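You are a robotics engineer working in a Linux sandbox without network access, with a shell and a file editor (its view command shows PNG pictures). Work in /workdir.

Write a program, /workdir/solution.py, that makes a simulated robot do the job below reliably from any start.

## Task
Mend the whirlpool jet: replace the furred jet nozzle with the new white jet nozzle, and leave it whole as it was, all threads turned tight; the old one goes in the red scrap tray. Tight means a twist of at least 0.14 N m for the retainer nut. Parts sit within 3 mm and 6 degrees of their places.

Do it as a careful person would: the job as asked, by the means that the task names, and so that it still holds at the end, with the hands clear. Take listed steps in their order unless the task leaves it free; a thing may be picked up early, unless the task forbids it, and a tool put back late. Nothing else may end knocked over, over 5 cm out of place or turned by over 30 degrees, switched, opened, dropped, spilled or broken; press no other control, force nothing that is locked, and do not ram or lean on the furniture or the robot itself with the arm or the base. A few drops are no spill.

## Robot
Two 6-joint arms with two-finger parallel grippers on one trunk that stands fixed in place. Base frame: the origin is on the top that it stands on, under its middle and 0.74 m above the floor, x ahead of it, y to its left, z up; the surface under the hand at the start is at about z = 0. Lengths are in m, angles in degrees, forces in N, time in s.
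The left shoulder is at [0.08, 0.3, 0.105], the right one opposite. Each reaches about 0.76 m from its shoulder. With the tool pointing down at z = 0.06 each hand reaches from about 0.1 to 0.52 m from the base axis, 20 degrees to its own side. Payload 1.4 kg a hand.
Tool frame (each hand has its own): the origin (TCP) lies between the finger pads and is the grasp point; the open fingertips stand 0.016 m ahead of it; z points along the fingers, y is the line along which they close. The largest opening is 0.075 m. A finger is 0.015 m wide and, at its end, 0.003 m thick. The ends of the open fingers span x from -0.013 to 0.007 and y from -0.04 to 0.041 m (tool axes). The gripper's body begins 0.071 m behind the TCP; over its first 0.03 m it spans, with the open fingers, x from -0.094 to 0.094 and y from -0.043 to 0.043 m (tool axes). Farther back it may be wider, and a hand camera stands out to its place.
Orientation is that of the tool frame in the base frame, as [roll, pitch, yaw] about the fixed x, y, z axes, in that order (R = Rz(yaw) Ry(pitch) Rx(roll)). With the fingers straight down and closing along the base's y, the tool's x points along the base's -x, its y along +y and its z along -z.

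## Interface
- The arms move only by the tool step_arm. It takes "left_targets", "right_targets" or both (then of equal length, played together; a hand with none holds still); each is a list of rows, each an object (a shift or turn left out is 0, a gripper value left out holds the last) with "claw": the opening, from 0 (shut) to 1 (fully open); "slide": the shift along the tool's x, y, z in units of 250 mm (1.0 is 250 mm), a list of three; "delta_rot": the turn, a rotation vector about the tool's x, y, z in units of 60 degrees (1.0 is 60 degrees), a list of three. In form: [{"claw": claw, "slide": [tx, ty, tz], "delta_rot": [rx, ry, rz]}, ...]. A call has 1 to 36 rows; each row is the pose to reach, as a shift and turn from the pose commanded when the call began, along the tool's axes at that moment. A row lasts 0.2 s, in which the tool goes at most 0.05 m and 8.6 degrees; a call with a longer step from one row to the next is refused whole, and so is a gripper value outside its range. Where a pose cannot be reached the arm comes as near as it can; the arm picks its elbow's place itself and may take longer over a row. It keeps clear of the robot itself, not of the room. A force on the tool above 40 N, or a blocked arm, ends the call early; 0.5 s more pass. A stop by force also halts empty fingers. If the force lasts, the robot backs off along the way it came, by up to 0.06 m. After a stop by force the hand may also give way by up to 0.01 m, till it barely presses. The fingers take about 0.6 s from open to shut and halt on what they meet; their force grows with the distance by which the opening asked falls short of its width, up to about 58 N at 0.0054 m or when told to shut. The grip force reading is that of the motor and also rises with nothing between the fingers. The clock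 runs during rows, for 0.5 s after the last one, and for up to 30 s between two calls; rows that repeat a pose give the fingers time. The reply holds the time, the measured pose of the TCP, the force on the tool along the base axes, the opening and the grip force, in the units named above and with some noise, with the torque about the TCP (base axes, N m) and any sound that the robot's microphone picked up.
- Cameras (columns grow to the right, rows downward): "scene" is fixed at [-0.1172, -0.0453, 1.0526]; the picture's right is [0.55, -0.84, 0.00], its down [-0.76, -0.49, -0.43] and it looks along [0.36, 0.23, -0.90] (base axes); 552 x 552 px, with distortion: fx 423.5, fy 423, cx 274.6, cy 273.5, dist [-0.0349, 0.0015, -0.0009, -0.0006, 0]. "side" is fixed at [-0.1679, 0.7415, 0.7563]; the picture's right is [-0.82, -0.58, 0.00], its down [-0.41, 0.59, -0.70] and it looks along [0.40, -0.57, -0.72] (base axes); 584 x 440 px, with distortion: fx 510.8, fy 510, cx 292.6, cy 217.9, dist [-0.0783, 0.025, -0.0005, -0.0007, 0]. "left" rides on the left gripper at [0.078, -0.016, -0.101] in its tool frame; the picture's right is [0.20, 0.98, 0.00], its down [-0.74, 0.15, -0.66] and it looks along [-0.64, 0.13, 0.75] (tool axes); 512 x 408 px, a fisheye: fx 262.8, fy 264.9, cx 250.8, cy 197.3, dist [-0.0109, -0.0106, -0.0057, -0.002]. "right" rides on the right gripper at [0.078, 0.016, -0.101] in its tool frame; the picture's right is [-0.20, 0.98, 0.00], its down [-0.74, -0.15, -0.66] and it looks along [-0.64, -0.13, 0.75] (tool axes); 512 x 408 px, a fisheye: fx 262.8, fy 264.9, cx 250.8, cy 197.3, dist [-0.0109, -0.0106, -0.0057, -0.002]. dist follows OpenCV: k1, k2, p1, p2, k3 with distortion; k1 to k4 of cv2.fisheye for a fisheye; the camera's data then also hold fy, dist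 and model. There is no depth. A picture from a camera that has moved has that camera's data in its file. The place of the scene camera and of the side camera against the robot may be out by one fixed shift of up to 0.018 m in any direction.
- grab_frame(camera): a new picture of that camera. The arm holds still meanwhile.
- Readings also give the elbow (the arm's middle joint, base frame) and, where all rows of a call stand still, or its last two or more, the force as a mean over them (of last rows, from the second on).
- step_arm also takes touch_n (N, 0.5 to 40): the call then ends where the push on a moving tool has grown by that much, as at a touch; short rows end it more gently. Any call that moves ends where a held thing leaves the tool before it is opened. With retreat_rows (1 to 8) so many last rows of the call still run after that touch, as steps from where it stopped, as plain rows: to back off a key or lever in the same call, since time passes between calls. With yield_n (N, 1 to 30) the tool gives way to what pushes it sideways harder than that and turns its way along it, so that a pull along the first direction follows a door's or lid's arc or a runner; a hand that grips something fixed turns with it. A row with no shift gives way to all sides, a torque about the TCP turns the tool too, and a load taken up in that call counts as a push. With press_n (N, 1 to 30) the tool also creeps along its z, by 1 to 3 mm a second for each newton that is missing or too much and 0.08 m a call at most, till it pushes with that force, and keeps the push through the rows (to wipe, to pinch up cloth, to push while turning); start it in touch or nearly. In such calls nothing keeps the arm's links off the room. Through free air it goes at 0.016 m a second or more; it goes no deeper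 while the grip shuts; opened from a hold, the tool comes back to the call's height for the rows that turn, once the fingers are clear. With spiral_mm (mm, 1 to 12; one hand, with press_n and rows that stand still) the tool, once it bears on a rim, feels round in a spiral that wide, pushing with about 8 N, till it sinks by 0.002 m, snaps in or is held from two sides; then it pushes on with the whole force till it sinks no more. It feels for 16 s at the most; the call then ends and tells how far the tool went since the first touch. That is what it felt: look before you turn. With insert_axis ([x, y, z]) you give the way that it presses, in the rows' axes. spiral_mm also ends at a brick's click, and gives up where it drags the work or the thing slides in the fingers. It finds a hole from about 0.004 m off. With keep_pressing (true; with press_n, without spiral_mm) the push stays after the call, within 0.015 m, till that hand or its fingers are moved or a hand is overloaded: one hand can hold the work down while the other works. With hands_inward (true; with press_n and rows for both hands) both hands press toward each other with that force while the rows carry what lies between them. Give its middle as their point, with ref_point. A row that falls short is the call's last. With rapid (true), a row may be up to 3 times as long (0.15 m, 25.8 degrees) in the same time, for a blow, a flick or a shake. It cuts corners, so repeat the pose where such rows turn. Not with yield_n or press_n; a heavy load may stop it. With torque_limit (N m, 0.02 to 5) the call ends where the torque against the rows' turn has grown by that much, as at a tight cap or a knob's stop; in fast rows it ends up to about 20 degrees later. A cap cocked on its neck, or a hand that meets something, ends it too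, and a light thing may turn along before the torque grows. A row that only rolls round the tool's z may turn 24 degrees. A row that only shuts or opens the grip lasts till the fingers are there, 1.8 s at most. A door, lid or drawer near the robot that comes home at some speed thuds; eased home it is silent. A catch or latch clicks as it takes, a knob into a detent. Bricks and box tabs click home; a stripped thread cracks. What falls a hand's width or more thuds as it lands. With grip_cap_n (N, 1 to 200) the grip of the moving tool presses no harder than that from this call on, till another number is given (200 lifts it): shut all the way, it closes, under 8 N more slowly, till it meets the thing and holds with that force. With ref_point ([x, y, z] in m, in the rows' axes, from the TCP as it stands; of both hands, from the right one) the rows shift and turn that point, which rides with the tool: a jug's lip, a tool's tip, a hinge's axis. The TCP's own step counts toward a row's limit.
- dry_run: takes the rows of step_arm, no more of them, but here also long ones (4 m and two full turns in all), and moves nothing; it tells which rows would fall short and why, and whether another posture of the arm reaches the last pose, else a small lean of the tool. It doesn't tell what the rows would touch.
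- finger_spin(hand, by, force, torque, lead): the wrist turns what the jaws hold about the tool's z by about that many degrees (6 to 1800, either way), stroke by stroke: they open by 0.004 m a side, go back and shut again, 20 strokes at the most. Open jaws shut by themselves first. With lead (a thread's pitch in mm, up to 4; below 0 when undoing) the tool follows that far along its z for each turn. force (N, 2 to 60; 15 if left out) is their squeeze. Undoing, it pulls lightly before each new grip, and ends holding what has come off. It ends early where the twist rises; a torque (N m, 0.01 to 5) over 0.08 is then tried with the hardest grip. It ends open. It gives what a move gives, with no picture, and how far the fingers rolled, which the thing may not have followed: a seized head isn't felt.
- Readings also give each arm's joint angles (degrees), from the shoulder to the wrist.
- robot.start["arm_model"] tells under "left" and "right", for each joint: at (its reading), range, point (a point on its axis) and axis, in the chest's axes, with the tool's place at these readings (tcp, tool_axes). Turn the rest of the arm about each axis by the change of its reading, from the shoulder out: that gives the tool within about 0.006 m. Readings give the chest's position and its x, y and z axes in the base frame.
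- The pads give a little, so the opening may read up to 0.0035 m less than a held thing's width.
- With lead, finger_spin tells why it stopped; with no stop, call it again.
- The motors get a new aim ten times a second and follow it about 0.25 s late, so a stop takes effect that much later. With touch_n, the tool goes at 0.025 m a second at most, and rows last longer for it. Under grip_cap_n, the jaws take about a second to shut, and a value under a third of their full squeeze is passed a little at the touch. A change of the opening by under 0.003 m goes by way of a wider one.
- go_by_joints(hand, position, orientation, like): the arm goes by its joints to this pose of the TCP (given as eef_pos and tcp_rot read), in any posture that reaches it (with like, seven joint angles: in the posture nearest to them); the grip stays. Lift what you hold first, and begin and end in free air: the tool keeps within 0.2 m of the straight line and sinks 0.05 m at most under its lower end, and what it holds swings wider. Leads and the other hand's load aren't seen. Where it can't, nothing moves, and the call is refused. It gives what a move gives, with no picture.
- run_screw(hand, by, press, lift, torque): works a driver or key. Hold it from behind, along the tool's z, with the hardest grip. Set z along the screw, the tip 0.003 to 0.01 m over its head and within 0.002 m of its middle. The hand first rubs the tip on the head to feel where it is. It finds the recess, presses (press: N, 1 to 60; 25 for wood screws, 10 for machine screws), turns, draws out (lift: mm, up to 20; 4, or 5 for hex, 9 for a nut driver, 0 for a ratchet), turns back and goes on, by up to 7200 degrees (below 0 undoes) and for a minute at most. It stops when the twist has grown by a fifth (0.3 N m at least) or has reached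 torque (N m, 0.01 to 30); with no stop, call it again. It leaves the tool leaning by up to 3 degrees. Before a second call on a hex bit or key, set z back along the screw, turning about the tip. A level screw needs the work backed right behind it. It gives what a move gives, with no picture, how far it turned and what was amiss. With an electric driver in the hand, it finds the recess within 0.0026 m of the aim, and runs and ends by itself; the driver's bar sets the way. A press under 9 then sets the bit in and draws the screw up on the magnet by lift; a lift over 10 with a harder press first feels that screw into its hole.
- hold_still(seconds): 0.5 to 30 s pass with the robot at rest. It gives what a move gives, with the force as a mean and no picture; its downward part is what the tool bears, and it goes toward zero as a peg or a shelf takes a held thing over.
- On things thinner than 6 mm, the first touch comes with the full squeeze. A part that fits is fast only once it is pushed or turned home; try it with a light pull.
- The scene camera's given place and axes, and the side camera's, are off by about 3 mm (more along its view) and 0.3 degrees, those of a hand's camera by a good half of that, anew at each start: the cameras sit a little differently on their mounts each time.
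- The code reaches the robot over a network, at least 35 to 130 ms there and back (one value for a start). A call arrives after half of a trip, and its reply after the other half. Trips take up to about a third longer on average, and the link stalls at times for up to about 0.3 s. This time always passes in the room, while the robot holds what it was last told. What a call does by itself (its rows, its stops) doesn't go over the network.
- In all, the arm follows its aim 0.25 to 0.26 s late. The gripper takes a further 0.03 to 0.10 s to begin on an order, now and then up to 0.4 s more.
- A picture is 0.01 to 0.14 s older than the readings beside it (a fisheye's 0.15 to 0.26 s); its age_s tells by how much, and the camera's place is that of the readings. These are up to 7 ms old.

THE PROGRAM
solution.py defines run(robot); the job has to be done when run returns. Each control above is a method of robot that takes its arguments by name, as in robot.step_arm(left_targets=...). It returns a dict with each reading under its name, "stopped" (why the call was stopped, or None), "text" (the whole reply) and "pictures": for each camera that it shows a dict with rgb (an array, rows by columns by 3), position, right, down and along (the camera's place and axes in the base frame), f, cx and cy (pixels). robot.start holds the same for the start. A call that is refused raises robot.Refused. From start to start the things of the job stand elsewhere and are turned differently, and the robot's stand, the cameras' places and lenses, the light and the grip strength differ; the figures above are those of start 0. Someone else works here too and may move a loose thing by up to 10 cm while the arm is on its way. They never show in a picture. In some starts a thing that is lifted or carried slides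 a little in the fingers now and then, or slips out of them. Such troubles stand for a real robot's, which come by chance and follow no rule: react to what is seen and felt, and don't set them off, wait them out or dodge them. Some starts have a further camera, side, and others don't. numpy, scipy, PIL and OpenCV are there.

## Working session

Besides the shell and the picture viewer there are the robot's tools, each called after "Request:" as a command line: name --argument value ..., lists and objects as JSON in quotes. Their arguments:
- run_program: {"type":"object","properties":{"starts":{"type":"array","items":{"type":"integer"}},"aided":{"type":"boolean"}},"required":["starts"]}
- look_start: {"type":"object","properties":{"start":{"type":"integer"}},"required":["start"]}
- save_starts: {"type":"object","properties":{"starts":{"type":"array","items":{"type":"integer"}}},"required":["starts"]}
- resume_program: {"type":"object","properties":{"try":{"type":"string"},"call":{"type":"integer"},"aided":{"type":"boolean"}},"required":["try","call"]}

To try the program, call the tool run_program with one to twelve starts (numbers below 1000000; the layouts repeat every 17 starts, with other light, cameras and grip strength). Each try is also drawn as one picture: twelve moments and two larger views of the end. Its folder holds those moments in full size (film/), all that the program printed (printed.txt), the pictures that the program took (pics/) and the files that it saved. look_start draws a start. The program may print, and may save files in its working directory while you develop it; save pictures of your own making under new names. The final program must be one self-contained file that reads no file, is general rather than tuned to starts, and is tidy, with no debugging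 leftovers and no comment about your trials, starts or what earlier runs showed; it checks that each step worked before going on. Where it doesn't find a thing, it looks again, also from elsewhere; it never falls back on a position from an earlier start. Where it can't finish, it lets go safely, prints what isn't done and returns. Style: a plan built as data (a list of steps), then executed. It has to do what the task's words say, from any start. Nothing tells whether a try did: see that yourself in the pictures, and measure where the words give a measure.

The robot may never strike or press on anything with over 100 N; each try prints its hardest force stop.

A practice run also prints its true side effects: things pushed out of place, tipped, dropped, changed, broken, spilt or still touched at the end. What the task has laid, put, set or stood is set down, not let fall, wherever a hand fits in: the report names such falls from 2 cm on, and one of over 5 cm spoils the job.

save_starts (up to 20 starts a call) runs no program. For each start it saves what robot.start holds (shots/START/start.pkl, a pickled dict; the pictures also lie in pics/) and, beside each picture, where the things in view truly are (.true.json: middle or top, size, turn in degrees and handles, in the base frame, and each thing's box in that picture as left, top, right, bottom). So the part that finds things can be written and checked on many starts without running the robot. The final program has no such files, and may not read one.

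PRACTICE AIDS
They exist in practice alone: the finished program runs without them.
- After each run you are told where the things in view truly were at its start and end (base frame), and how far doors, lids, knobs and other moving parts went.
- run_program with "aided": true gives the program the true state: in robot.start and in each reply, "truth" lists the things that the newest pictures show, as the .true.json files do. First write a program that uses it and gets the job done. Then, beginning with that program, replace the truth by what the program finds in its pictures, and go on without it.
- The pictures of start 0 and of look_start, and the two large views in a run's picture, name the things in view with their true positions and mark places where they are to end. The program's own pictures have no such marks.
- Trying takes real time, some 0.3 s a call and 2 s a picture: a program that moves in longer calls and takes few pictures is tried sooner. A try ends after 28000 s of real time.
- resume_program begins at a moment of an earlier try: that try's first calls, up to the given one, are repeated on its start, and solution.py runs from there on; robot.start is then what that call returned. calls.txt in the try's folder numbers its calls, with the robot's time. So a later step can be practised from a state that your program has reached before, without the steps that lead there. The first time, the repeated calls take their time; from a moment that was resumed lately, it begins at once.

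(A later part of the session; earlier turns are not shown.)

```bash
cd /workdir; wc -l src/*.py; cat src/p5_job.py
```

```text
  135 src/p1_base.py
  215 src/p2_view.py
  273 src/p3_things.py
  315 src/p4_arm.py
  332 src/p5_job.py
  622 src/p6_steps.py
 1892 total


# ---------------------------------------------------------------- knowing where things are

ROOMY = 18 * MM             # more clearance than this is no better
CRAMPED = -5 * MM           # the hand's shape is taken generously, but less clearance than this will not do
SLIDE = 16 * MM             # a carried part may sink so far in the fingers
SURVEY_HEIGHT = 0.16
ELBOW_ROOM = 0.19           # this far from its base the arm can turn its hand any way
REACH = 0.47                # from an arm's base
MOVED = 0.13                # a thing that was moved is looked for this far round
LOOKS = 20                  # in one search
YAWS = np.arange(-120, 121, 10)
FOOT_HALF, FOOT_TOP = np.array([36, 100]) * MM, 8 * MM      # the plate on which an arm stands
BENCH = grid(np.arange(0.0, 0.52, 4 * MM), np.arange(-0.6, 0.6, 4 * MM), [0.0])


class Workplace:
    """The robot at the bench: what it knows of the things there, and how it looks and moves among them."""

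    def __init__(self, robot):
        self.robot = robot
        self.arms = [Arm(robot, hand) for hand in ('left', 'right')]
        self.scene_shift = np.zeros(3)      # how far the scene camera is from its given place
        self.overview = []                  # the pictures from which the table is mapped
        self.table = Table([])
        self.side = np.inf                  # the y at which the table ends; beyond it there may be a wall
        self.jet = None                     # the middle of the plate's top, as last seen
        self.level_jet = None               # the same, over all the survey's views
        self.tray = None
        self.fitted = [FURRED, NUT, RING]   # the parts on the jet
        self.places = {}                    # the poses of the loose parts
        self.dropped = set()                # the loose parts that may have come to rest any way up
        self.shaken = False                 # has anything gone amiss since a nozzle was last felt to stand upright?
        self.held = None
        self.in_hand = None                 # the held part's pose in the tool's frame
        self.as_gripped = None              # the same when the fingers shut
        self.failed_grips = []              # poses of the tool in which it did not get hold of a loose part
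        self.failed_spots = []              # places at which a part could not be set down

    @property
    def middle(self):
        """The jet's place on the table."""
        return self.jet[:3, 3] * [1, 1, 0]

    # ---- obstacles

    def stack(self):
        return [Block.round(self.middle, BOSS_RADIUS, PLATE_TOP + BOSS_HEIGHT)] + [
            Block.round(self.middle, part.radius, PLATE_TOP + part.seat + part.height) for part in self.fitted]

    def things(self, without=()):
        """What is known to stand on the table."""
        blocks = [Block(frame(arm.base), FOOT_HALF, FOOT_TOP) for arm in self.arms]
        if self.jet is not None:
            blocks += [Block(self.jet, PLATE_HALF, PLATE_TOP), Block(self.jet, BOARD_HALF, BOARD_TOP)]
            blocks += [] if 'stack' in without else self.stack()
        if self.tray is not None and 'tray' not in without:
            blocks.append(Block(self.tray, TRAY_HALF, TRAY_RIM))
        for part, pose in self.places.items():
            if part not in without:
                hull = apply(pose, part.hull)
                blocks.append(Block.round(hull.mean(0), length((hull - hull.mean(0))[:, :2]).max(), hull[:, 2].max()))
        return blocks

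    def blocks(self, without=()):
        mast = [Block.round(np.zeros(3), 30 * MM, 1.0), Block.round(np.zeros(3), 52 * MM, 50 * MM)]
        shoulders = [Block.round(arm.base, 45 * MM, 0.05 if 'shoulders' in without else 0.2) for arm in self.arms]
        wall = [Block(frame((self.side + np.sign(self.side)) * Y), np.ones(2), 1.0)] if np.isfinite(self.side) else []
        return self.things(without) + mast + shoulders + wall

    def floor(self, part, place):
        """The height of the highest thing under a part that is held over this place."""
        below = [block for block in self.things([part, 'tray']) if block.distance(place * [1, 1, 0]) < 0.7 * part.radius]
        return max([block.top for block in below], default=0.0)

    def map_table(self):
        self.table = Table([self.without_things(view) for view in self.overview], self.side)

    def body(self, opening=None):
        """Points on the hand and on what it holds, should that slide, in the tool's frame."""
        points = self.arm.surface(self.arm.width if opening is None else opening)
        if self.held is None:
            return points
        return np.vstack([points, apply(self.in_hand, self.held.hull[::3]) + SLIDE * Z])

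    def room(self, tools, body, without=()):
        """For each pose of the tool, the least distance from the hand to an obstacle; what is unknown counts less."""
        points = np.array([np.vstack([apply(tool, body), self.arm.motor(tool)]) for tool in tools])
        known = np.min([block.distance(points).min(-1) for block in self.blocks(without)], axis=0)
        unknown = self.table.distance(points).min(-1)
        return np.minimum(known, np.where(unknown < 0, 0.3 * unknown, unknown) + 3 * MM)

    def in_sight(self, eye, part, pose):
        """The share of the part that no other thing hides from the eye."""
        marks = apply(pose, part.hull[::5]) + 2 * MM * Z
        rays = marks[:, None] + np.linspace(0.04, 0.7, 24)[:, None] * (eye - marks)[:, None]
        return np.mean(np.min([block.distance(rays).min(-1) for block in self.things([part, 'tray'])], axis=0) > 0)

    # ---- moving

    def choose(self, tools, merits, body, without=(), rise=0.0):
        """Which of these poses of the tool is best, counting the room round the hand there and on its way up?"""
        room = np.min([self.room([shifted(tool, lift * Z) for tool in tools], body, without)
                       for lift in np.linspace(0, rise, 1 + int(rise / (25 * MM)))], axis=0)
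        merits = merits + np.minimum(room, ROOMY) + 2 * np.minimum(room - 4 * MM, 0)
        options = [(index, margin) for index in np.flatnonzero(room > CRAMPED) for margin in (12 * MM, 6 * MM, 0)]
        for index, margin in sorted(options, key=lambda option: -merits[option[0]] - option[1]):
            if self.arm.can_take(tools[index], rise, margin):
                return index
        raise Trouble('the hand has no room there')

    def travel(self, goal, pace=25 * MM):
        """Up as far as needed, across, and down to a pose."""
        arm = self.arm
        goal = arm.eased(goal)
        stations = self.route([arm.pose, goal])
        if not arm.keeps_off_itself(*stations):
            stations = self.route([arm.pose, self.outward(arm.pose), self.outward(goal), goal])
        if stations[0][2, 3] - arm.pose[2, 3] > 3 * MM:
            self.expect(arm.line(stations[0], pace))
        for station in stations[1:]:
            self.expect(arm.swing(station, pace))
        if stations[-1][2, 3] - goal[2, 3] > 3 * MM:
            self.expect(arm.line(goal, pace))

    def outward(self, pose):
        """The pose moved away from the arm's base and the mast to where the hand can turn freely."""
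        for middle in (np.zeros(3), self.arm.base):
            away = (pose[:3, 3] - middle) * [1, 1, 0]
            pose = shifted(pose, max(0, ELBOW_ROOM - length(away)) * unit(away))
        return pose

    def route(self, poses):
        """The poses raised to the least common height at which the way between them is clear."""
        arm, body, routes = self.arm, self.body(), []
        lowest = max(pose[2, 3] for pose in poses)
        for height in np.arange(lowest, max(lowest + MM, 0.25), 8 * MM):
            stations = [arm.eased(shifted(pose, (height - pose[2, 3]) * Z)) for pose in poses]
            joints = [arm.actual.solve(pose) for pose in stations]
            tools = [arm.actual.pose(step) for a, b in zip(joints[:-1], joints[1:]) for step in np.linspace(a, b, 16)]
            over_table = min(apply(tool, body)[:, 2].min() for tool in tools)
            room = min(self.room(tools, body, ['shoulders']).min(), over_table - 32 * MM, 10 * MM)
            routes.append((room - 0.02 * height, stations))
            if room >= 10 * MM:
                break
        return max(routes, key=lambda route: route[0])[1]

    def lose(self, part, place):
        """Note that a part has come to rest any way up, somewhere over or near this place on the table."""
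        self.places[part] = frame(place + self.floor(part, place) * Z)
        self.dropped.add(part)

    def expect(self, stopped):
        """Check that a move ran to its end and that nothing was lost on the way."""
        if self.held is not None and self.arm.width < self.held.width - 6 * MM:
            part, self.held = self.held, None
            if part not in self.fitted:
                place = (self.arm.pose @ self.in_hand)[:3, 3] * [1, 1, 0]
                if part.ball and length(place - self.middle) < BOSS_RADIUS:
                    self.fitted.append(part)
                else:
                    self.lose(part, place)
            raise Trouble(f'the {part.name} slipped out of the fingers')
        if stopped:
            raise Trouble(stopped)

    def rise(self, height, pace=12 * MM):
        self.expect(self.arm.line(self.arm.eased(shifted(self.arm.pose, height * Z)), pace))

    # ---- looking

    def look(self):
        """A picture of the hand's camera in which the hand and what it holds are masked."""
        view = self.arm.look()
        if self.held is not None:
            self.see_held(view)
            view.hide(apply(self.arm.pose @ self.in_hand, self.held.hull), 4)
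        return view

    def look_at(self, place, heights, part=WHITE, near=None):
        """Take the hand's camera to where it would show a part at this place, if it can with the tool turned as in near."""
        arm = self.arm
        near = arm.pose if near is None else near
        tools = [frame(place * [1, 1, 0] + height * Z, downward(arm.bearing(place) + yaw)) @ frame(back * X)
                 for yaw in YAWS[::2] for back in (0, -30 * MM, 35 * MM) for height in heights]
        merits = np.array([0.03 * self.in_sight(apply(tool, arm.mount[:3, 3]), part, frame(place)) - 0.05 * tool[2, 3]
                           - 5e-5 * length(difference(tool, near)[3:]) - 0.05 * length(tool[:2, 3] - place[:2])
                           for tool in tools])
        if self.held is None:
            arm.opening = FULL_OPENING
        tools = [arm.eased(tool) for tool in tools]
        self.travel(tools[self.choose(tools, merits, self.body(arm.opening or None))])
        return self.look()

    def look_about(self, last, part=WHITE):
        """Aim the hand's camera at the nearest place that it has not shown yet, and so on: outward from where a thing
        was last, and from the jet. Gives each aim with a picture of that camera and one of the scene camera."""
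        unseen = self.possible(part, patch(self.middle, 0.38, 20 * MM), 30 * MM)
        unseen = unseen[(length(unseen - self.arm.base) < REACH) & (unseen[:, 0] > 20 * MM)]
        unseen = unseen[np.minimum(length(unseen - last), length(unseen - self.middle) + 50 * MM).argsort()]
        for _ in range(LOOKS):
            if not len(unseen):
                return
            aim, unseen = unseen[0], unseen[length(unseen - unseen[0]) > 40 * MM]
            with suppress(Trouble):
                view = self.look_at(aim, (0.13, 0.16), part)
                shown = self.without_things(view, [part, 'tray']).shows(part, unseen)
                unseen = unseen[~shown | (length(unseen - aim) > MOVED)]
                yield aim, [view, self.look_from_above()]

    def look_from_above(self, pictures=None):
        picture = (pictures or self.robot.grab_frame(camera='scene')['pictures'])['scene']
        view = View(picture, shifted(View.given_pose(picture), self.scene_shift))
        for arm in self.arms:
            arm.hide_in(view)
        return view

    def without_things(self, view, without=()):
        masked = view.copy()
        for block in self.things(without):
            masked.hide(block.hull, 2)
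        return masked

    def see_held(self, view):
        """The held part may have slid or pivoted between the pads: take a new pose where that fits clearly better."""
        def fit(angle):
            pivot = frame(PAD * Z, turn(angle * Y)) @ frame(-PAD * Z)
            guess = self.arm.pose @ pivot @ self.as_gripped @ frame(-6 * MM * Z)
            return fit_part(view, self.held, guess, (5 * MM, MM, 12 * MM), (3, 0.6, 4, 0.6, 1.5))

        _, unchanged = view.fit(self.held.outline, self.arm.pose @ self.in_hand, np.full(6, 0.01), reaches=[1.5])
        (pose, share), least = fit(0), max(0.45, unchanged + 0.1)
        if max(share, unchanged) < 0.45:
            (pose, share), least = best_of(map(fit, (-10, 10, -20, 20, -30, 30))), 0.65
        if share > least:
            self.in_hand = inverse(self.arm.pose) @ pose

    def see_jet(self, view):
        """Take the jet's pose from a picture of the hand's camera, if it shows clearly there."""
        masked = view.copy()
        for block in self.stack():
            masked.hide(block.hull)
        if self.level_jet is None:
            pose, share = best_of([fit_plate(masked, self.jet), find_plate(masked, self.jet[:3, 3])])
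        else:
            pose, share = fit_plate(masked, self.level_jet, 1.0)
        clear = share > 0.55 and (self.level_jet is None or abs(difference(pose, self.level_jet)).max() < 6)
        if clear:
            self.jet = pose
        return clear

    def on_jet(self, height, yaw=0.0, jet=None):
        """A frame on the jet's axis, at this height over the plate and turned by yaw from the arm's bearing."""
        jet = self.jet if jet is None else jet
        return frame(apply(jet, height * Z), aligning(Z, jet[:3, 2]) @ turn((self.arm.bearing(jet[:3, 3]) + yaw) * Z))

    def see_fitted(self, view, part):
        """How far (mm) the part stands above its seat, how far off the axis (mm) and how tilted; None if not there."""
        seat = self.on_jet(part.seat)
        pose, share = fit_part(view, part, shifted(seat, 3 * MM * Z), (3 * MM, 3 * MM, 6 * MM), (1, 1, 4, 1.5, 1.5))
        miss = inverse(seat) @ pose
        sight = apply(inverse(seat), view.eye) - miss[:3, 3]
        foot = miss[:3, 3] - sight * (miss[:2, 3] @ sight[:2]) / (sight[:2] @ sight[:2])
        return (foot[2] / MM, length(foot[:2]) / MM, angle_between(miss[:3, 2], Z)) if share > 0.45 else None

    def see_tray(self, views):
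        pose, score = best_of(find_rectangle(view, view.red, TRAY_HALF, 0.7 * TRAY_RIM, BENCH) for view in views)
        if score > 0.6:
            self.tray = pose
        return score > 0.6

    def possible(self, part, places, gap=3 * MM):
        """Those of the places at which the part can stand: on the table and this far from the other things."""
        aside = np.min([block.distance(places + 10 * MM * Z) for block in self.blocks([part, 'tray', 'stack'])], axis=0)
        return places[np.minimum(aside, self.table.read(self.table.to_beyond, places)) > gap]

    def likely_places(self, part, views, around, reach):
        """Places within reach of a point at which the part may stand, the likeliest first."""
        places = self.possible(part, patch(around, reach, 2.5 * MM))
        sightings, maps = [], []
        for view in views:
            view = self.without_things(view, [part, 'tray'])
            near = view.overlooks(places)
            scores = np.zeros(len(places))
            scores[near] = part_scores(view.copy(), part, np.eye(3), places[near])
            maps.append((view, scores))
            sightings += peaks(places, scores, 0.3)
        merits = []
        for place in sightings:
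            close = length(places - place) < 12 * MM
            votes = [scores[close].max() for view, scores in maps if view.shows(part, place)]
            merits.append((sum(votes) + 0.35) / (len(votes) + 1))
        ranked = []
        for index in np.argsort(-np.array(merits)):
            if merits[index] > 0.35 and all(length(sightings[index] - place) > 25 * MM for place in ranked):
                ranked.append(sightings[index])
        return ranked

    def fallen_poses(self, part, view, around):
        """How a dropped part rests, if it shows: standing or lying on the table or the plate, or askew on the jet."""
        floors = np.vstack([self.possible(part, patch(around * [1, 1, 0], MOVED, 3 * MM)),
                            apply(self.jet, grid(*[span(half, 3 * MM) for half in PLATE_HALF], [0.0]))])
        floors = floors[view.overlooks(floors)]
        options = [(stance[:3, :3], floors + stance[:3, 3]) for stance in part.stances]
        for tilt in patch(0, 48, 12):
            middles = apply(self.jet, grid(span(9, 3), span(9, 3), np.arange(12, 54, 3)) * MM + np.cross(tilt, Z) * 0.3 * MM)
            options.append((turn(tilt), middles - turn(tilt) @ Z * part.height / 2))
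        guesses = []
        for rotation, places in options:
            scores = part_scores(view, part, rotation, places, 2)
            guesses += [(frame(place, rotation), scores.max()) for place in peaks(places, scores, 0.3)[:1]]
        fits = [fit_part(view, part, guess, (3 * MM,) * 3, (4, 4, 4, 6, 6))
                for guess, _ in sorted(guesses, key=lambda guess: -guess[1])[:6]]
        return [pose for pose, share in sorted(fits, key=lambda fit: -fit[1])[:1] if share > 0.4]

    def see_loose(self, view, part, reach):
        """Find the part within reach of its last known place."""
        guess = self.places[part]
        on_table = guess[2, 3] < 0.7 * PLATE_TOP
        if on_table and self.in_sight(view.eye, part, guess) < 1:
            view = view.copy()
            view.hide(Block(self.jet, PLATE_HALF, PLATE_TOP).hull, 2)
        places = self.possible(part, patch(guess[:3, 3], reach, 1.5 * MM))
        for place in peaks(places, part_scores(view, part, guess[:3, :3], places, 2), 0.2):
            spread = (4, 4, 2.5, 1, 1) if on_table else (4, 4, 4, 3, 3)
            pose, share = fit_part(view, part, frame(place, guess[:3, :3]), (3 * MM,) * 3, spread)
            if share > (0.5 if on_table else 0.4):
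                self.places[part] = frame(pose[:3, 3], guess[:3, :3]) if on_table else pose
                return True
        return False
```

```bash
cd /workdir; cat src/p6_steps.py
```

```text
# ---------------------------------------------------------------- the steps

ATTEMPTS = 6                # at each step
STROKE = 95                 # the hand turns the nut from so far on one side to so far on the other
PITCH = 2.1 * MM
SLACK = 3.7 * MM            # a part that stops no higher than this over its goal has gone in
AIMS = np.array([0 * X, 0 * X, Y, -Y, X, -X]) * MM      # beside the jet's axis, for one try after the other
LAID_IN = 75                # a nozzle that was taken up lying goes into the socket tipped by so much
SNUG, TIGHT = 0.13, 0.42    # N m; the second is a reading, which includes the wrist's friction


def grip_pose(part, lean=0.0):
    """The tool's pose in the frame of the part that it holds."""
    return frame(part.grasp * Z, turn(lean * Y) @ downward(0)) @ frame(-PAD * Z)


class Job(Workplace):
    """The steps of the job. Each checks its own result and raises Trouble if it may have to be done again."""

    # ---- survey

    def take(self, arm):
        self.arm = arm
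        self.map_table()

    def glimpse(self, arm, swing):
        """A picture of the scene camera, taken while this arm is swung toward the middle."""
        self.take(arm)
        bearing = -swing * np.sign(arm.base[1])
        self.travel(frame(arm.base + turn(bearing * Z) @ (ELBOW_ROOM * X) + SURVEY_HEIGHT * Z, downward(bearing)))
        view = self.look_from_above()
        self.travel(arm.chain.tool)
        return view

    def jet_is_at(self, guess):
        """Look closely with the nearer hand."""
        self.take(min(self.arms, key=lambda arm: length(arm.base - guess[:3, 3])))
        view = self.look_at(guess[:3, 3], [SURVEY_HEIGHT])
        masked = view.copy()
        masked.hide(apply(guess, RING.hull), 0)
        pose, share = find_plate(masked, guess[:3, 3])
        if share > 0.55 and fit_part(view, RING, pose, (3 * MM,) * 3, (2, 2, 2, 1, 1))[1] > 0.4:
            self.jet = pose
            self.map_table()
        else:
            self.travel(self.arm.chain.tool)
        return self.jet is not None

    def find_jet(self):
        self.overview, doubtful = [self.look_from_above(self.robot.start['pictures'])], []
        for view in chain(self.overview[:], (self.glimpse(arm, swing) for swing in (40, 65) for arm in self.arms)):
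            self.overview = [view]
            guess, score = find_rectangle(view, view.pale, PLATE_HALF, PLATE_TOP, BENCH)
            if score < 0.75:
                doubtful.append((score, guess))
            elif self.jet_is_at(guess):
                return
        if not any(self.jet_is_at(guess) for _, guess in sorted(doubtful, key=lambda fit: -fit[0])):
            raise Trouble('the jet was not found')

    def survey(self):
        """Look at the jet from several sides: that tells the arm's own errors and shows the table round about."""
        arm, shots, pictures = self.arm, [], self.overview[-1:]
        middle, outward = self.middle, unit(self.middle - arm.base)
        for yaw, shift, height in [(85, 0, 0.15), (0, 0.02, 0.16), (-85, 0, 0.15), (-40, 0, 0.13), (40, 0, 0.13)]:
            self.travel(frame(middle + shift * outward + height * Z, downward(arm.bearing(middle) + yaw)))
            view = arm.look()
            if self.see_jet(view):
                shots.append((view, arm.joints, inverse(view.pose) @ self.jet))
            if abs(yaw) > 60:
                pictures.append(self.look_from_above())
        if len(shots) < 4:
            raise Trouble('the jet does not show clearly')
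        self.calibrate(shots)
        for view, joints, _ in shots:
            view.pose = arm.actual.pose(joints) @ arm.mount
        places = patch(self.jet[:3, 3], 40 * MM, 2 * MM)
        pose, score = best_of(find_rectangle(view, view.pale, PLATE_HALF, PLATE_TOP, places) for view in pictures)
        if score > 0.5:
            self.scene_shift += self.jet[:3, 3] - pose[:3, 3]
            for view in pictures:
                view.pose = shifted(view.pose, self.jet[:3, 3] - pose[:3, 3])
        self.overview = [shot[0] for shot in shots] + pictures
        self.see_tray(self.overview)
        self.side = find_side([self.without_things(view) for view, *_ in shots], arm.base)
        self.map_table()

    def calibrate(self, shots):
        """Find the camera's mount and the joints' offsets with which all pictures show the jet level and at one place."""
        arm = self.arm
        shifts = [shift for shift in (arm.find_fingers(view) for view, *_ in shots) if shift is not None]
        if shifts:
            arm.mount = shifted(arm.mount, -np.median(shifts, axis=0))

        def unpacked(guess):
            return arm.chain.corrected(guess[:6], guess[6] * MM), frame([*guess[7:9] * MM, PLATE_TOP], turn(guess[9] * Z))

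        def misses(guess):
            actual, jet = unpacked(guess)
            off = np.array([difference(jet, actual.pose(joints) @ arm.mount @ seen) for _, joints, seen in shots])
            off[:, 5] = wrapped(off[:, 5], 180)
            return np.r_[(off / [1, 1, 0.6, 0.4, 0.4, 0.4]).ravel(), guess[:7] / [0.3, 0.7, 1.5, 3, 3, 3, 3]]

        start = np.r_[np.zeros(7), self.jet[:2, 3] / MM, heading(self.jet[:3, 0])]
        arm.actual, self.jet = unpacked(least_squares(misses, start, loss='soft_l1').x)
        self.level_jet = self.jet

    def find_tray(self):
        if self.tray is None and not any(self.see_tray(views) for _, views in self.look_about(self.middle)):
            raise Trouble('the tray was not found')

    def find_spare(self, part):
        places = self.likely_places(part, self.overview, self.middle, 0.3)
        self.places[part] = frame(places[0] if places else self.middle)
        self.locate(part)
        self.map_table()

    # ---- gripping and letting go

    def close_on(self, part, pose):
        """Shut the fingers on the part, which has this pose; they bring it to their middle."""
        self.arm.set_fingers(0.0, 5, grip_cap_n=part.squeeze)
        if abs(self.arm.width - part.width) > 3.5 * MM:
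            self.arm.set_fingers(part.opening)
            raise Trouble(f'the fingers did not close on the {part.name}')
        met = inverse(self.arm.pose) @ pose
        self.held = part
        self.in_hand = self.as_gripped = shifted(met, -met[1, 3] * Y)

    def grasp(self, part, pose, grip):
        """Lower the open fingers round the part and shut them."""
        self.expect(self.arm.line(pose @ grip, 6 * MM))
        if difference(pose @ grip, self.arm.pose)[2] > 6:
            raise Trouble(f'the fingers do not get round the {part.name}')
        self.arm.settle(pose @ grip, MM)
        self.close_on(part, pose)

    def let_go(self):
        part, self.held = self.held, None
        self.arm.relax()
        self.arm.set_fingers(part.opening)

    def lower(self, goal, most=14 * MM):
        """Lower the held part toward where the tool has this pose, till it bears. Returns how far above it stops."""
        arm = self.arm
        aim = arm.pose[2, 3] - goal[2, 3]
        while True:
            aim = max(aim - 5 * MM, -most)
            self.expect(arm.line(shifted(goal, aim * Z), 2.5 * MM, free=False))
            above = arm.pose[2, 3] - goal[2, 3]
            if above - aim > 2.8 * MM or aim <= -most:
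                return above

    # ---- taking the jet apart

    def grip_fitted(self, part, yaw=0.0):
        arm = self.arm
        arm.opening = part.opening
        clear = part.seat + part.height - part.grasp + 14 * MM
        self.travel(self.on_jet(clear, yaw) @ grip_pose(part))
        view = self.look()
        self.see_jet(view)
        seen = self.see_fitted(view, part)
        rise = np.clip(seen[0] * MM, 0, 10 * MM) if seen and part == NUT else 0
        self.grasp(part, self.on_jet(part.seat + rise, yaw), grip_pose(part))

    def lift_off(self, part):
        """Draw the held part up off the jet."""
        self.fitted.remove(part)
        yaw = heading((self.arm.pose @ self.in_hand)[:3, 0]) - self.arm.bearing(self.middle)
        goal = self.on_jet(self.floor(part, self.middle) - PLATE_TOP + 12 * MM, yaw)
        self.expect(self.arm.line(goal @ inverse(self.in_hand), 4 * MM))

    def pull_off(self, part):
        if part in self.fitted:
            if part.ball:
                self.straighten(part)
            self.grip_fitted(part)
            self.lift_off(part)

    def stroke(self, start, end, foot, climb, step=6.5, **options):
        """Turn the tool about the jet's axis, from yaw to yaw, as if it held the nut with its foot that high."""
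        shares = np.linspace(0, 1, 2 + int(abs(end - start) / step))[1:]
        return self.arm.through([self.on_jet(foot + share * climb, start + share * (end - start), self.level_jet)
                                 @ grip_pose(NUT) for share in shares], **options)

    def nut_pose(self):
        """Yaw and height over the plate of a nut in the hand's usual grip."""
        pose = self.arm.pose @ inverse(grip_pose(NUT))
        return wrapped(heading(pose[:3, 0]) - self.arm.bearing(self.level_jet[:3, 3])), pose[2, 3] - PLATE_TOP

    def regrip(self, yaw, foot):
        arm = self.arm
        self.let_go()
        self.expect(self.stroke(self.nut_pose()[0], yaw, foot, 0, 7.5))
        pose = self.on_jet(foot, yaw, self.level_jet)
        arm.settle(pose @ grip_pose(NUT), 1.5 * MM, 2)
        self.close_on(NUT, pose)

    def unscrew(self, part):
        if part not in self.fitted:
            return
        self.grip_fitted(part, -STROKE)
        foot, climb = self.nut_pose()[1], PITCH * 2 * STROKE / 360
        for _ in range(14):
            self.expect(self.stroke(self.nut_pose()[0], STROKE, self.nut_pose()[1], climb, free=False))
            before = self.arm.pose
            self.expect(self.arm.line(shifted(before, 7 * MM * Z), 4 * MM, free=False))
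            if self.arm.pose[2, 3] - before[2, 3] > 4.5 * MM:
                self.lift_off(part)
                return
            foot = min(foot + climb, part.seat + 8 * MM)
            self.regrip(-STROKE, foot)
        raise Trouble('the nut does not come off')

    # ---- loose parts

    @property
    def lean(self):
        """How far the tool leans from the axis of the part that it holds."""
        along = inverse(self.in_hand)[:3, 2]
        return np.degrees(np.arctan2(-along[0], -along[2]))

    def best_pose(self, options, merits, without=(), tip=LYING):
        """That of these upright poses in which the held part is best let go; tipped if it is held crosswise."""
        if abs(self.lean) > 60:
            options = [pose @ self.held.tipped(-np.sign(self.lean) * tip) for pose in options]
        tools = [pose @ inverse(self.in_hand) for pose in options]
        return options[self.choose(tools, merits, self.arm.surface(self.held.opening), without, 0.08)]

    def hover(self, pose):
        """Hold the part over a pose. Returns a picture."""
        self.travel(shifted(pose, 32 * MM * Z) @ inverse(self.in_hand))
        return self.look()

    def set_down(self, part, pose):
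        """Stand the held part in the pose below it. Returns a picture of it there."""
        arm = self.arm
        self.expect(arm.line(shifted(pose, 6 * MM * Z) @ inverse(self.in_hand), 8 * MM))
        if self.lower(pose @ inverse(self.in_hand)) > 6 * MM:
            raise Trouble(f'something is in the way of the {part.name}')
        place = (arm.pose @ self.in_hand)[:3, 3] * [1, 1, 0] + pose[2, 3] * Z
        self.places[part] = frame(place, pose[:3, :3]) if lies(pose) else frame(place)
        self.let_go()
        self.rise(part.height + 15 * MM)
        view = self.look()
        if self.see_loose(view, part, 15 * MM):
            return view
        self.locate(part)
        return self.look()

    def spots(self):
        """Bare places on the table, and how good each is for parking a part."""
        spots = patch(self.middle, 0.28, 12 * MM)
        reach = length(spots - self.arm.base)
        room = np.minimum(self.table.read(self.table.to_doubtful, spots) + 15 * MM,
                          np.min([block.distance(spots) for block in self.blocks()], axis=0))
        merits = (np.minimum(room, 75 * MM) - 0.06 * length(spots - self.jet[:3, 3])
                  - np.maximum(0, 0.17 - reach) - 0.3 * np.maximum(0, reach - 0.32)
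                  - 0.5 * np.maximum(0, 0.19 - length(spots)) - 0.2 * np.maximum(0, 0.17 - abs(spots[:, 1] - self.side))
                  - 0.4 * np.maximum(0, 0.1 - self.table.read(self.table.to_beyond, spots)))
        for failed in self.failed_spots:
            merits -= 0.05 * (length(spots - failed) < 0.09)
        best = [index for index in np.argsort(-merits) if room[index] > 45 * MM][:40]
        return spots[best], merits[best]

    def put_aside(self, part):
        self.fetch(part)
        spots, merits = self.spots()
        if not len(spots):
            raise Trouble('there is no room on the table')
        yaws = np.arange(-60, 61, 30)
        options = [frame(spot, turn((self.arm.bearing(spot) + yaw) * Z)) for spot in spots for yaw in yaws]
        upright = self.room([pose @ grip_pose(part) for pose in options], self.arm.surface(part.opening))
        merits = (merits[:, None] - 5e-5 * abs(yaws)).ravel() + 2 * np.minimum(upright - 8 * MM, 0)
        pose = self.best_pose(options, merits)
        self.failed_spots.append(pose[:3, 3])
        self.hover(pose)
        self.set_down(part, pose)
        self.failed_spots.pop()

    def scrap(self, part):
        self.pull_off(part)
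        self.fetch(part)
        ways = grid(YAWS, [0, -20, 20])
        for _ in range(4):
            self.find_tray()
            if not self.see_tray([self.look_at(self.tray[:3, 3], (0.12, 0.15)), self.look_from_above()]):
                self.tray = None
                continue
            places = apply(self.tray, ways[:, 1:] * MM * Y) * [1, 1, 0] + TRAY_FLOOR * Z
            options = [frame(place, turn((self.arm.bearing(place) + yaw) * Z)) for place, yaw in zip(places, ways[:, 0])]
            pose = self.best_pose(options, -abs(ways) @ [5e-5, 1e-4], ['tray'])
            if in_tray(self.hover(pose), pose[:3, 3]):
                break
        else:
            raise Trouble('the tray does not show clearly')
        if not in_tray(self.set_down(part, pose), self.places[part][:3, 3]):
            raise Trouble(f'the {part.name} is not in the tray')

    def plan_grip(self, part):
        """The part's pose, turned about its axis to suit the hand, and the tool's pose in its frame."""
        arm, (axis, place) = self.arm, self.places[part][:3, 2:].T
        part, ways = part.resting(self.places[part]), grid(YAWS, [0, -12, 12, -24, 24])
        if lies(self.places[part]):
            ways = np.array([(wrapped(heading(side * axis) - arm.bearing(place)), -side * LYING) for side in (1, -1)])
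        poses = [frame(place, aligning(Z, axis) @ turn((arm.bearing(place) + yaw) * Z)) for yaw, _ in ways]
        tools = [pose @ grip_pose(part, lean) for pose, (_, lean) in zip(poses, ways)]
        sight = [self.in_sight(apply(tool, arm.mount[:3, 3]) + 20 * MM * Z, part, poses[0]) for tool in tools]
        failures = [sum(abs(difference(tool, failed)).max() < 15 for failed in self.failed_grips) for tool in tools]
        merits = (0.006 * np.array(sight) - 0.015 * np.array(failures)
                  - ROOMY * (ways[:, 1] != 0) - abs(ways) @ [3e-5, 2e-4])
        best = self.choose(tools, merits, arm.surface(part.opening), [part], 0.06)
        return poses[best], grip_pose(part, ways[best, 1])

    def confirm(self, part, pose):
        """Look closely whether the part rests in or near this pose, and note where."""
        last, self.places[part] = self.places[part], pose
        with suppress(Trouble):
            for _ in range(2):
                near, place = None, self.places[part][:3, 3]
                with suppress(Trouble):
                    near = np.matmul(*self.plan_grip(part))
                view = self.look_at(place, np.array([0.085, 0.11, 0.14]) + 0.8 * place[2], part, near)
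                if self.see_loose(view, part, 20 * MM):
                    return True
                if not self.see_loose(view, part, MOVED):
                    break
        self.places[part] = last
        return False

    def candidates(self, part):
        """Poses in which a loose part may be, from its last place outward."""
        last = self.places[part][:3, 3]
        if part in self.dropped:
            for yaw in (0, 70, -70):
                with suppress(Trouble):
                    side = frame(rotation=downward(self.arm.bearing(last) + yaw))
                    yield from self.fallen_poses(part, self.look_at(last, np.array([0.12, 0.15]) + 0.4 * last[2], part, side), last)
        else:
            yield self.places[part]
        for aim, views in self.look_about(last, part):
            yield from map(frame, self.likely_places(part, views, aim, MOVED)[:2])
            if part in self.dropped:
                yield from self.fallen_poses(part, views[0], aim)

    def locate(self, part):
        """Make sure of a loose part's place; if it is not where it was, look about for it."""
        refuted = []
        for pose in self.candidates(part):
            if all(length(pose[:3, 3] - other[:3, 3]) > 20 * MM or pose[:3, 2] @ other[:3, 2] < 0.95 for other in refuted):
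                if self.confirm(part, pose):
                    self.dropped.discard(part)
                    return
                refuted.append(pose)
        self.dropped.add(part)
        raise Trouble(f'the {part.name} was not found')

    def approach(self, part):
        """Take the open fingers to just over the part, after it if it is moved. Returns its pose and the grip."""
        arm = self.arm
        for _ in range(4):
            self.locate(part)
            pose, grip = self.plan_grip(part)
            over = (part.height - part.grasp + 16 * MM) * Z
            arm.opening = part.resting(pose).opening
            self.travel(shifted(pose @ grip, over), 15 * MM)
            view = self.look()
            if self.see_loose(view, part, 10 * MM) or self.in_sight(view.eye, part, pose) < 0.7:
                if length(self.places[part][:2, 3] - pose[:2, 3]) < 6 * MM:
                    pose = frame(self.places[part][:3, 3], pose[:3, :3])
                    arm.settle(shifted(pose @ grip, over), 2 * MM, 2)
                    return pose, grip
        raise Trouble(f'the {part.name} does not stay in its place')

    def fetch(self, part):
        """Have the part in the hand."""
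        if self.held != part:
            pose, grip = self.approach(part)
            self.failed_grips.append(pose @ grip)
            self.grasp(part.resting(pose), pose, grip)
            self.failed_grips.pop()
            del self.places[part]
            self.rise(max(30 * MM, self.floor(part, pose[:3, 3]) + 12 * MM - pose[2, 3]), 8 * MM)
            self.look()

    # ---- putting the jet together

    def line_up(self, height, yaw, aim):
        """Bring the held part down over the jet in short steps, looking before each, till its foot is that high."""
        for _ in range(3):
            for above in (9 * MM, 4 * MM, 0):
                self.expect(self.arm.line(self.on_jet(height + above, yaw) @ aim @ inverse(self.in_hand), 3 * MM))
                self.see_jet(self.look())
            miss = difference(self.arm.pose @ self.in_hand, self.on_jet(height, yaw) @ aim)
            if not self.grip_is_true():
                raise Trouble(f'the {self.held.name} has shifted in the fingers')
            if length(miss[:2]) < 1.2 and length(miss[3:5]) < 1.5:
                break

    def grip_is_true(self):
        miss = difference(inverse(grip_pose(self.held)), self.in_hand)
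        return length(miss[3:5]) < 7 and abs(miss[0]) < 7 and abs(miss[2]) < 7

    def bring(self, part, yaw):
        """Hold the part over the jet. If it sits askew in the fingers, set it down and take it anew."""
        for _ in range(ATTEMPTS):
            if self.held is None and part == NUT:
                if part in self.dropped:
                    self.put_aside(part)
                self.seat(WHITE)
            self.fetch(part)
            if self.grip_is_true():
                top = self.floor(part, self.middle) - PLATE_TOP
                self.travel(self.on_jet(top + 14 * MM, yaw) @ inverse(self.in_hand))
                self.see_jet(self.look())
                if self.grip_is_true():
                    return
            self.put_aside(part)
        raise Trouble(f'the {part.name} does not stay straight in the fingers')

    def rub(self, goal, above):
        """Move the held part in growing circles on the rim that stops it so far above its goal. True if it drops in."""
        for radius in np.arange(1.5, 5) * MM:
            path = [shifted(goal, point) for point in circle(radius, above - 3.5 * MM, 12)[0]]
            self.expect(self.arm.through(path, free=False))
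            if self.arm.pose[2, 3] - goal[2, 3] < above - 2 * MM:
                return True
        return False

    def insert(self, part, yaw, entry, rim, depth):
        """Lower the part onto the jet. Its foot is lined up at the height entry, may catch at rim and ends at depth."""
        self.bring(part, yaw)
        for aim in map(frame, AIMS + part.parallax * X):
            self.line_up(entry + 3 * MM, yaw, aim)
            self.arm.sounds.clear()
            goal = self.on_jet(depth, yaw) @ aim @ inverse(self.in_hand)
            above = self.lower(goal, 5 * MM)
            if SLACK < above < rim - depth + 5 * MM and self.rub(goal, above):
                above = self.lower(goal, 5 * MM)
            if above <= SLACK:
                self.fitted.append(part)
                return
        self.back_off()
        self.put_aside(part)
        raise Trouble(f'the {part.name} does not go into its place')

    def sits(self, part):
        """Look, from several sides if need be, whether the part sits in its place."""
        self.rise(max(0.115 - self.arm.pose[2, 3], 20 * MM))
        for yaw in (0, -50, 50):
            if yaw or length(self.arm.pose[:2, 3] - self.jet[:2, 3]) > 20 * MM:
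                self.travel(frame(self.middle + 0.12 * Z, downward(self.arm.bearing(self.middle) + yaw)))
            view = self.look()
            self.see_jet(view)
            seen = self.see_fitted(view, part)
            if seen and np.all(np.array(seen) < [4 if part.ball else 1.8, 2.5, 5]):
                return True
        return False

    def pinch(self, part, yaw):
        """Close the fingers gently on a nozzle's stem, rising as its tip would, to stand it up. True if it is felt there."""
        arm = self.arm
        arm.opening = 66 * MM
        self.travel(self.on_jet(part.seat + part.height - part.grasp + 14 * MM, yaw) @ grip_pose(part))
        self.see_jet(self.look())
        for opening, low in millimetres((66, 17), (55, 14), (51, 10), (46, 5.5), (40, 2), (31, 0)):
            arm.opening = opening
            self.expect(arm.line(self.on_jet(part.seat - low, yaw) @ grip_pose(part), 6 * MM, free=False, grip_cap_n=10))
        arm.set_fingers(0.0, 5)
        felt = abs(arm.width - part.width) < 2 * MM
        arm.set_fingers(50 * MM)
        return felt

    def straighten(self, part):
        """Make sure that a nozzle stands upright in its socket: by sight, or by feeling its stem from two sides."""
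        for yaws in ((45, -45), (90, 0), (-45, 45)):
            if not self.shaken and self.sits(part):
                return
            self.shaken = not all([self.pinch(part, yaw) for yaw in yaws])
            if not self.shaken:
                return
        self.fitted.remove(part)
        self.lose(part, self.middle)
        raise Trouble(f'the {part.name} does not sit in its place')

    def lay_in(self, part):
        """Lay a nozzle that is held crosswise into the socket, its ball first and its stem on the rim."""
        yaws = YAWS[::2]
        ball = -np.sign(self.lean) * part.ball[1] * np.sin(np.radians(LAID_IN))
        options = [self.on_jet(BOSS_HEIGHT - 4 * MM, yaw) @ frame(-ball * X) for yaw in yaws]
        pose = self.best_pose(options, -5e-5 * abs(yaws), ['stack'], LAID_IN)
        self.hover(pose)
        self.expect(self.arm.line(shifted(pose, 8 * MM * Z) @ inverse(self.in_hand), 4 * MM))
        self.lower(pose @ inverse(self.in_hand), 5 * MM)
        self.fitted.append(part)
        self.shaken = True

    def seat(self, part):
        if part not in self.fitted:
            self.fetch(part)
            if abs(self.lean) > 60:
                self.lay_in(part)
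            else:
                self.insert(part, 0, BOSS_HEIGHT, BOSS_HEIGHT, part.seat)
            self.let_go()
        self.straighten(part)

    def tighten(self):
        """Turn the nut on slowly. True once it stands against the full twist."""
        yaw, height = self.nut_pose()
        if not self.stroke(yaw, yaw - 30, height, 0, 1.2, free=False, torque_limit=2 * SNUG):
            return False
        yaw, height = self.nut_pose()
        for step in np.arange(1, 14) * 1.5:
            self.expect(self.stroke(yaw - step, yaw - step, height, 0, free=False))
            if self.arm.twist > TIGHT:
                return True
        return False

    def screw_on(self, part):
        self.unscrew(part)
        self.insert(part, STROKE, BOSS_HEIGHT + 8 * MM, BOSS_HEIGHT, part.seat + 6 * MM)
        foot, sink = part.seat + 6.5 * MM, PITCH * 2 * STROKE / 360
        for _ in range(14):
            yaw, height = self.nut_pose()
            if self.stroke(yaw, -STROKE, height - 3 * MM, -sink, free=False, torque_limit=SNUG):
                if self.nut_pose()[0] < 45 - STROKE:
                    self.regrip(20, foot)
                if self.tighten():
                    break
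            else:
                foot = max(foot - sink, part.seat)
            self.regrip(STROKE, foot)
        else:
            raise Trouble(f'the {part.name} does not get tight')
        self.let_go()
        if not self.sits(part):
            raise Trouble(f'the {part.name} is tight but not home')

    def snap_on(self, part):
        arm = self.arm
        self.pull_off(part)
        self.insert(part, 0, NUT.seat + NUT.height, NUT.seat + NUT.height, 3 * MM)
        home = self.on_jet(part.seat) @ inverse(self.in_hand)
        for depth in np.arange(8, 29, 4) * MM:
            if not arm.sounds:
                self.expect(arm.through([shifted(home, -depth * Z)] * 2, free=False))
        snapped = bool(arm.sounds)
        self.let_go()
        if not (snapped and self.sits(part)):
            raise Trouble(f'the {part.name} has not snapped home')

    # ---- after trouble, and at the end

    def back_off(self):
        """Get the hand out of whatever it was doing."""
        self.shaken = True
        if self.held in self.fitted:
            self.let_go()
        self.arm.relax()
        self.arm.line(self.arm.eased(shifted(self.arm.pose, max(0, 0.135 - self.arm.pose[2, 3]) * Z)), 12 * MM)

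    def give_up(self):
        """Free the hand: set what it holds down on a bare spot, or else on whatever is below it."""
        for _ in range(ATTEMPTS):
            if self.held is not None:
                with suppress(Trouble, self.robot.Refused):
                    self.put_aside(self.held)
                self.back_off()
        if self.held is not None:
            with suppress(Trouble, self.robot.Refused):
                self.lower(shifted(self.arm.pose, -(self.arm.pose @ self.in_hand)[2, 3] * Z))
            self.let_go()
        with suppress(Trouble, self.robot.Refused):
            self.stand_clear()

    def stand_clear(self):
        self.arm.opening = FULL_OPENING
        self.rise(max(0, SURVEY_HEIGHT - self.arm.pose[2, 3]))


# ---------------------------------------------------------------- the plan

PLAN = [
    ('find the jet', Job.find_jet),
    ('survey the bench', Job.survey),
    ('find the scrap tray', Job.find_tray),
    ('find the white nozzle', Job.find_spare, WHITE),
    ('pull the trim ring off', Job.pull_off, RING),
    ('put the trim ring aside', Job.put_aside, RING),
    ('unscrew the retainer nut', Job.unscrew, NUT),
    ('put the retainer nut aside', Job.put_aside, NUT),
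    ('take the furred nozzle out', Job.pull_off, FURRED),
    ('put the furred nozzle in the scrap tray', Job.scrap, FURRED),
    ('seat the white nozzle', Job.seat, WHITE),
    ('screw the retainer nut on tight', Job.screw_on, NUT),
    ('snap the trim ring on', Job.snap_on, RING),
    ('stand clear', Job.stand_clear),
]


def attempt(job, title, step, *parts):
    for _ in range(ATTEMPTS):
        try:
            step(job, *parts)
            return True
        except (Trouble, job.robot.Refused) as trouble:
            print(f'{title}: {trouble}')
            job.back_off()
    return False


def run(robot):
    job = Job(robot)
    for index, entry in enumerate(PLAN):
        if not attempt(job, *entry):
            job.give_up()
            print('not done: ' + '; '.join(title for title, *_ in PLAN[index:]))
            return
```

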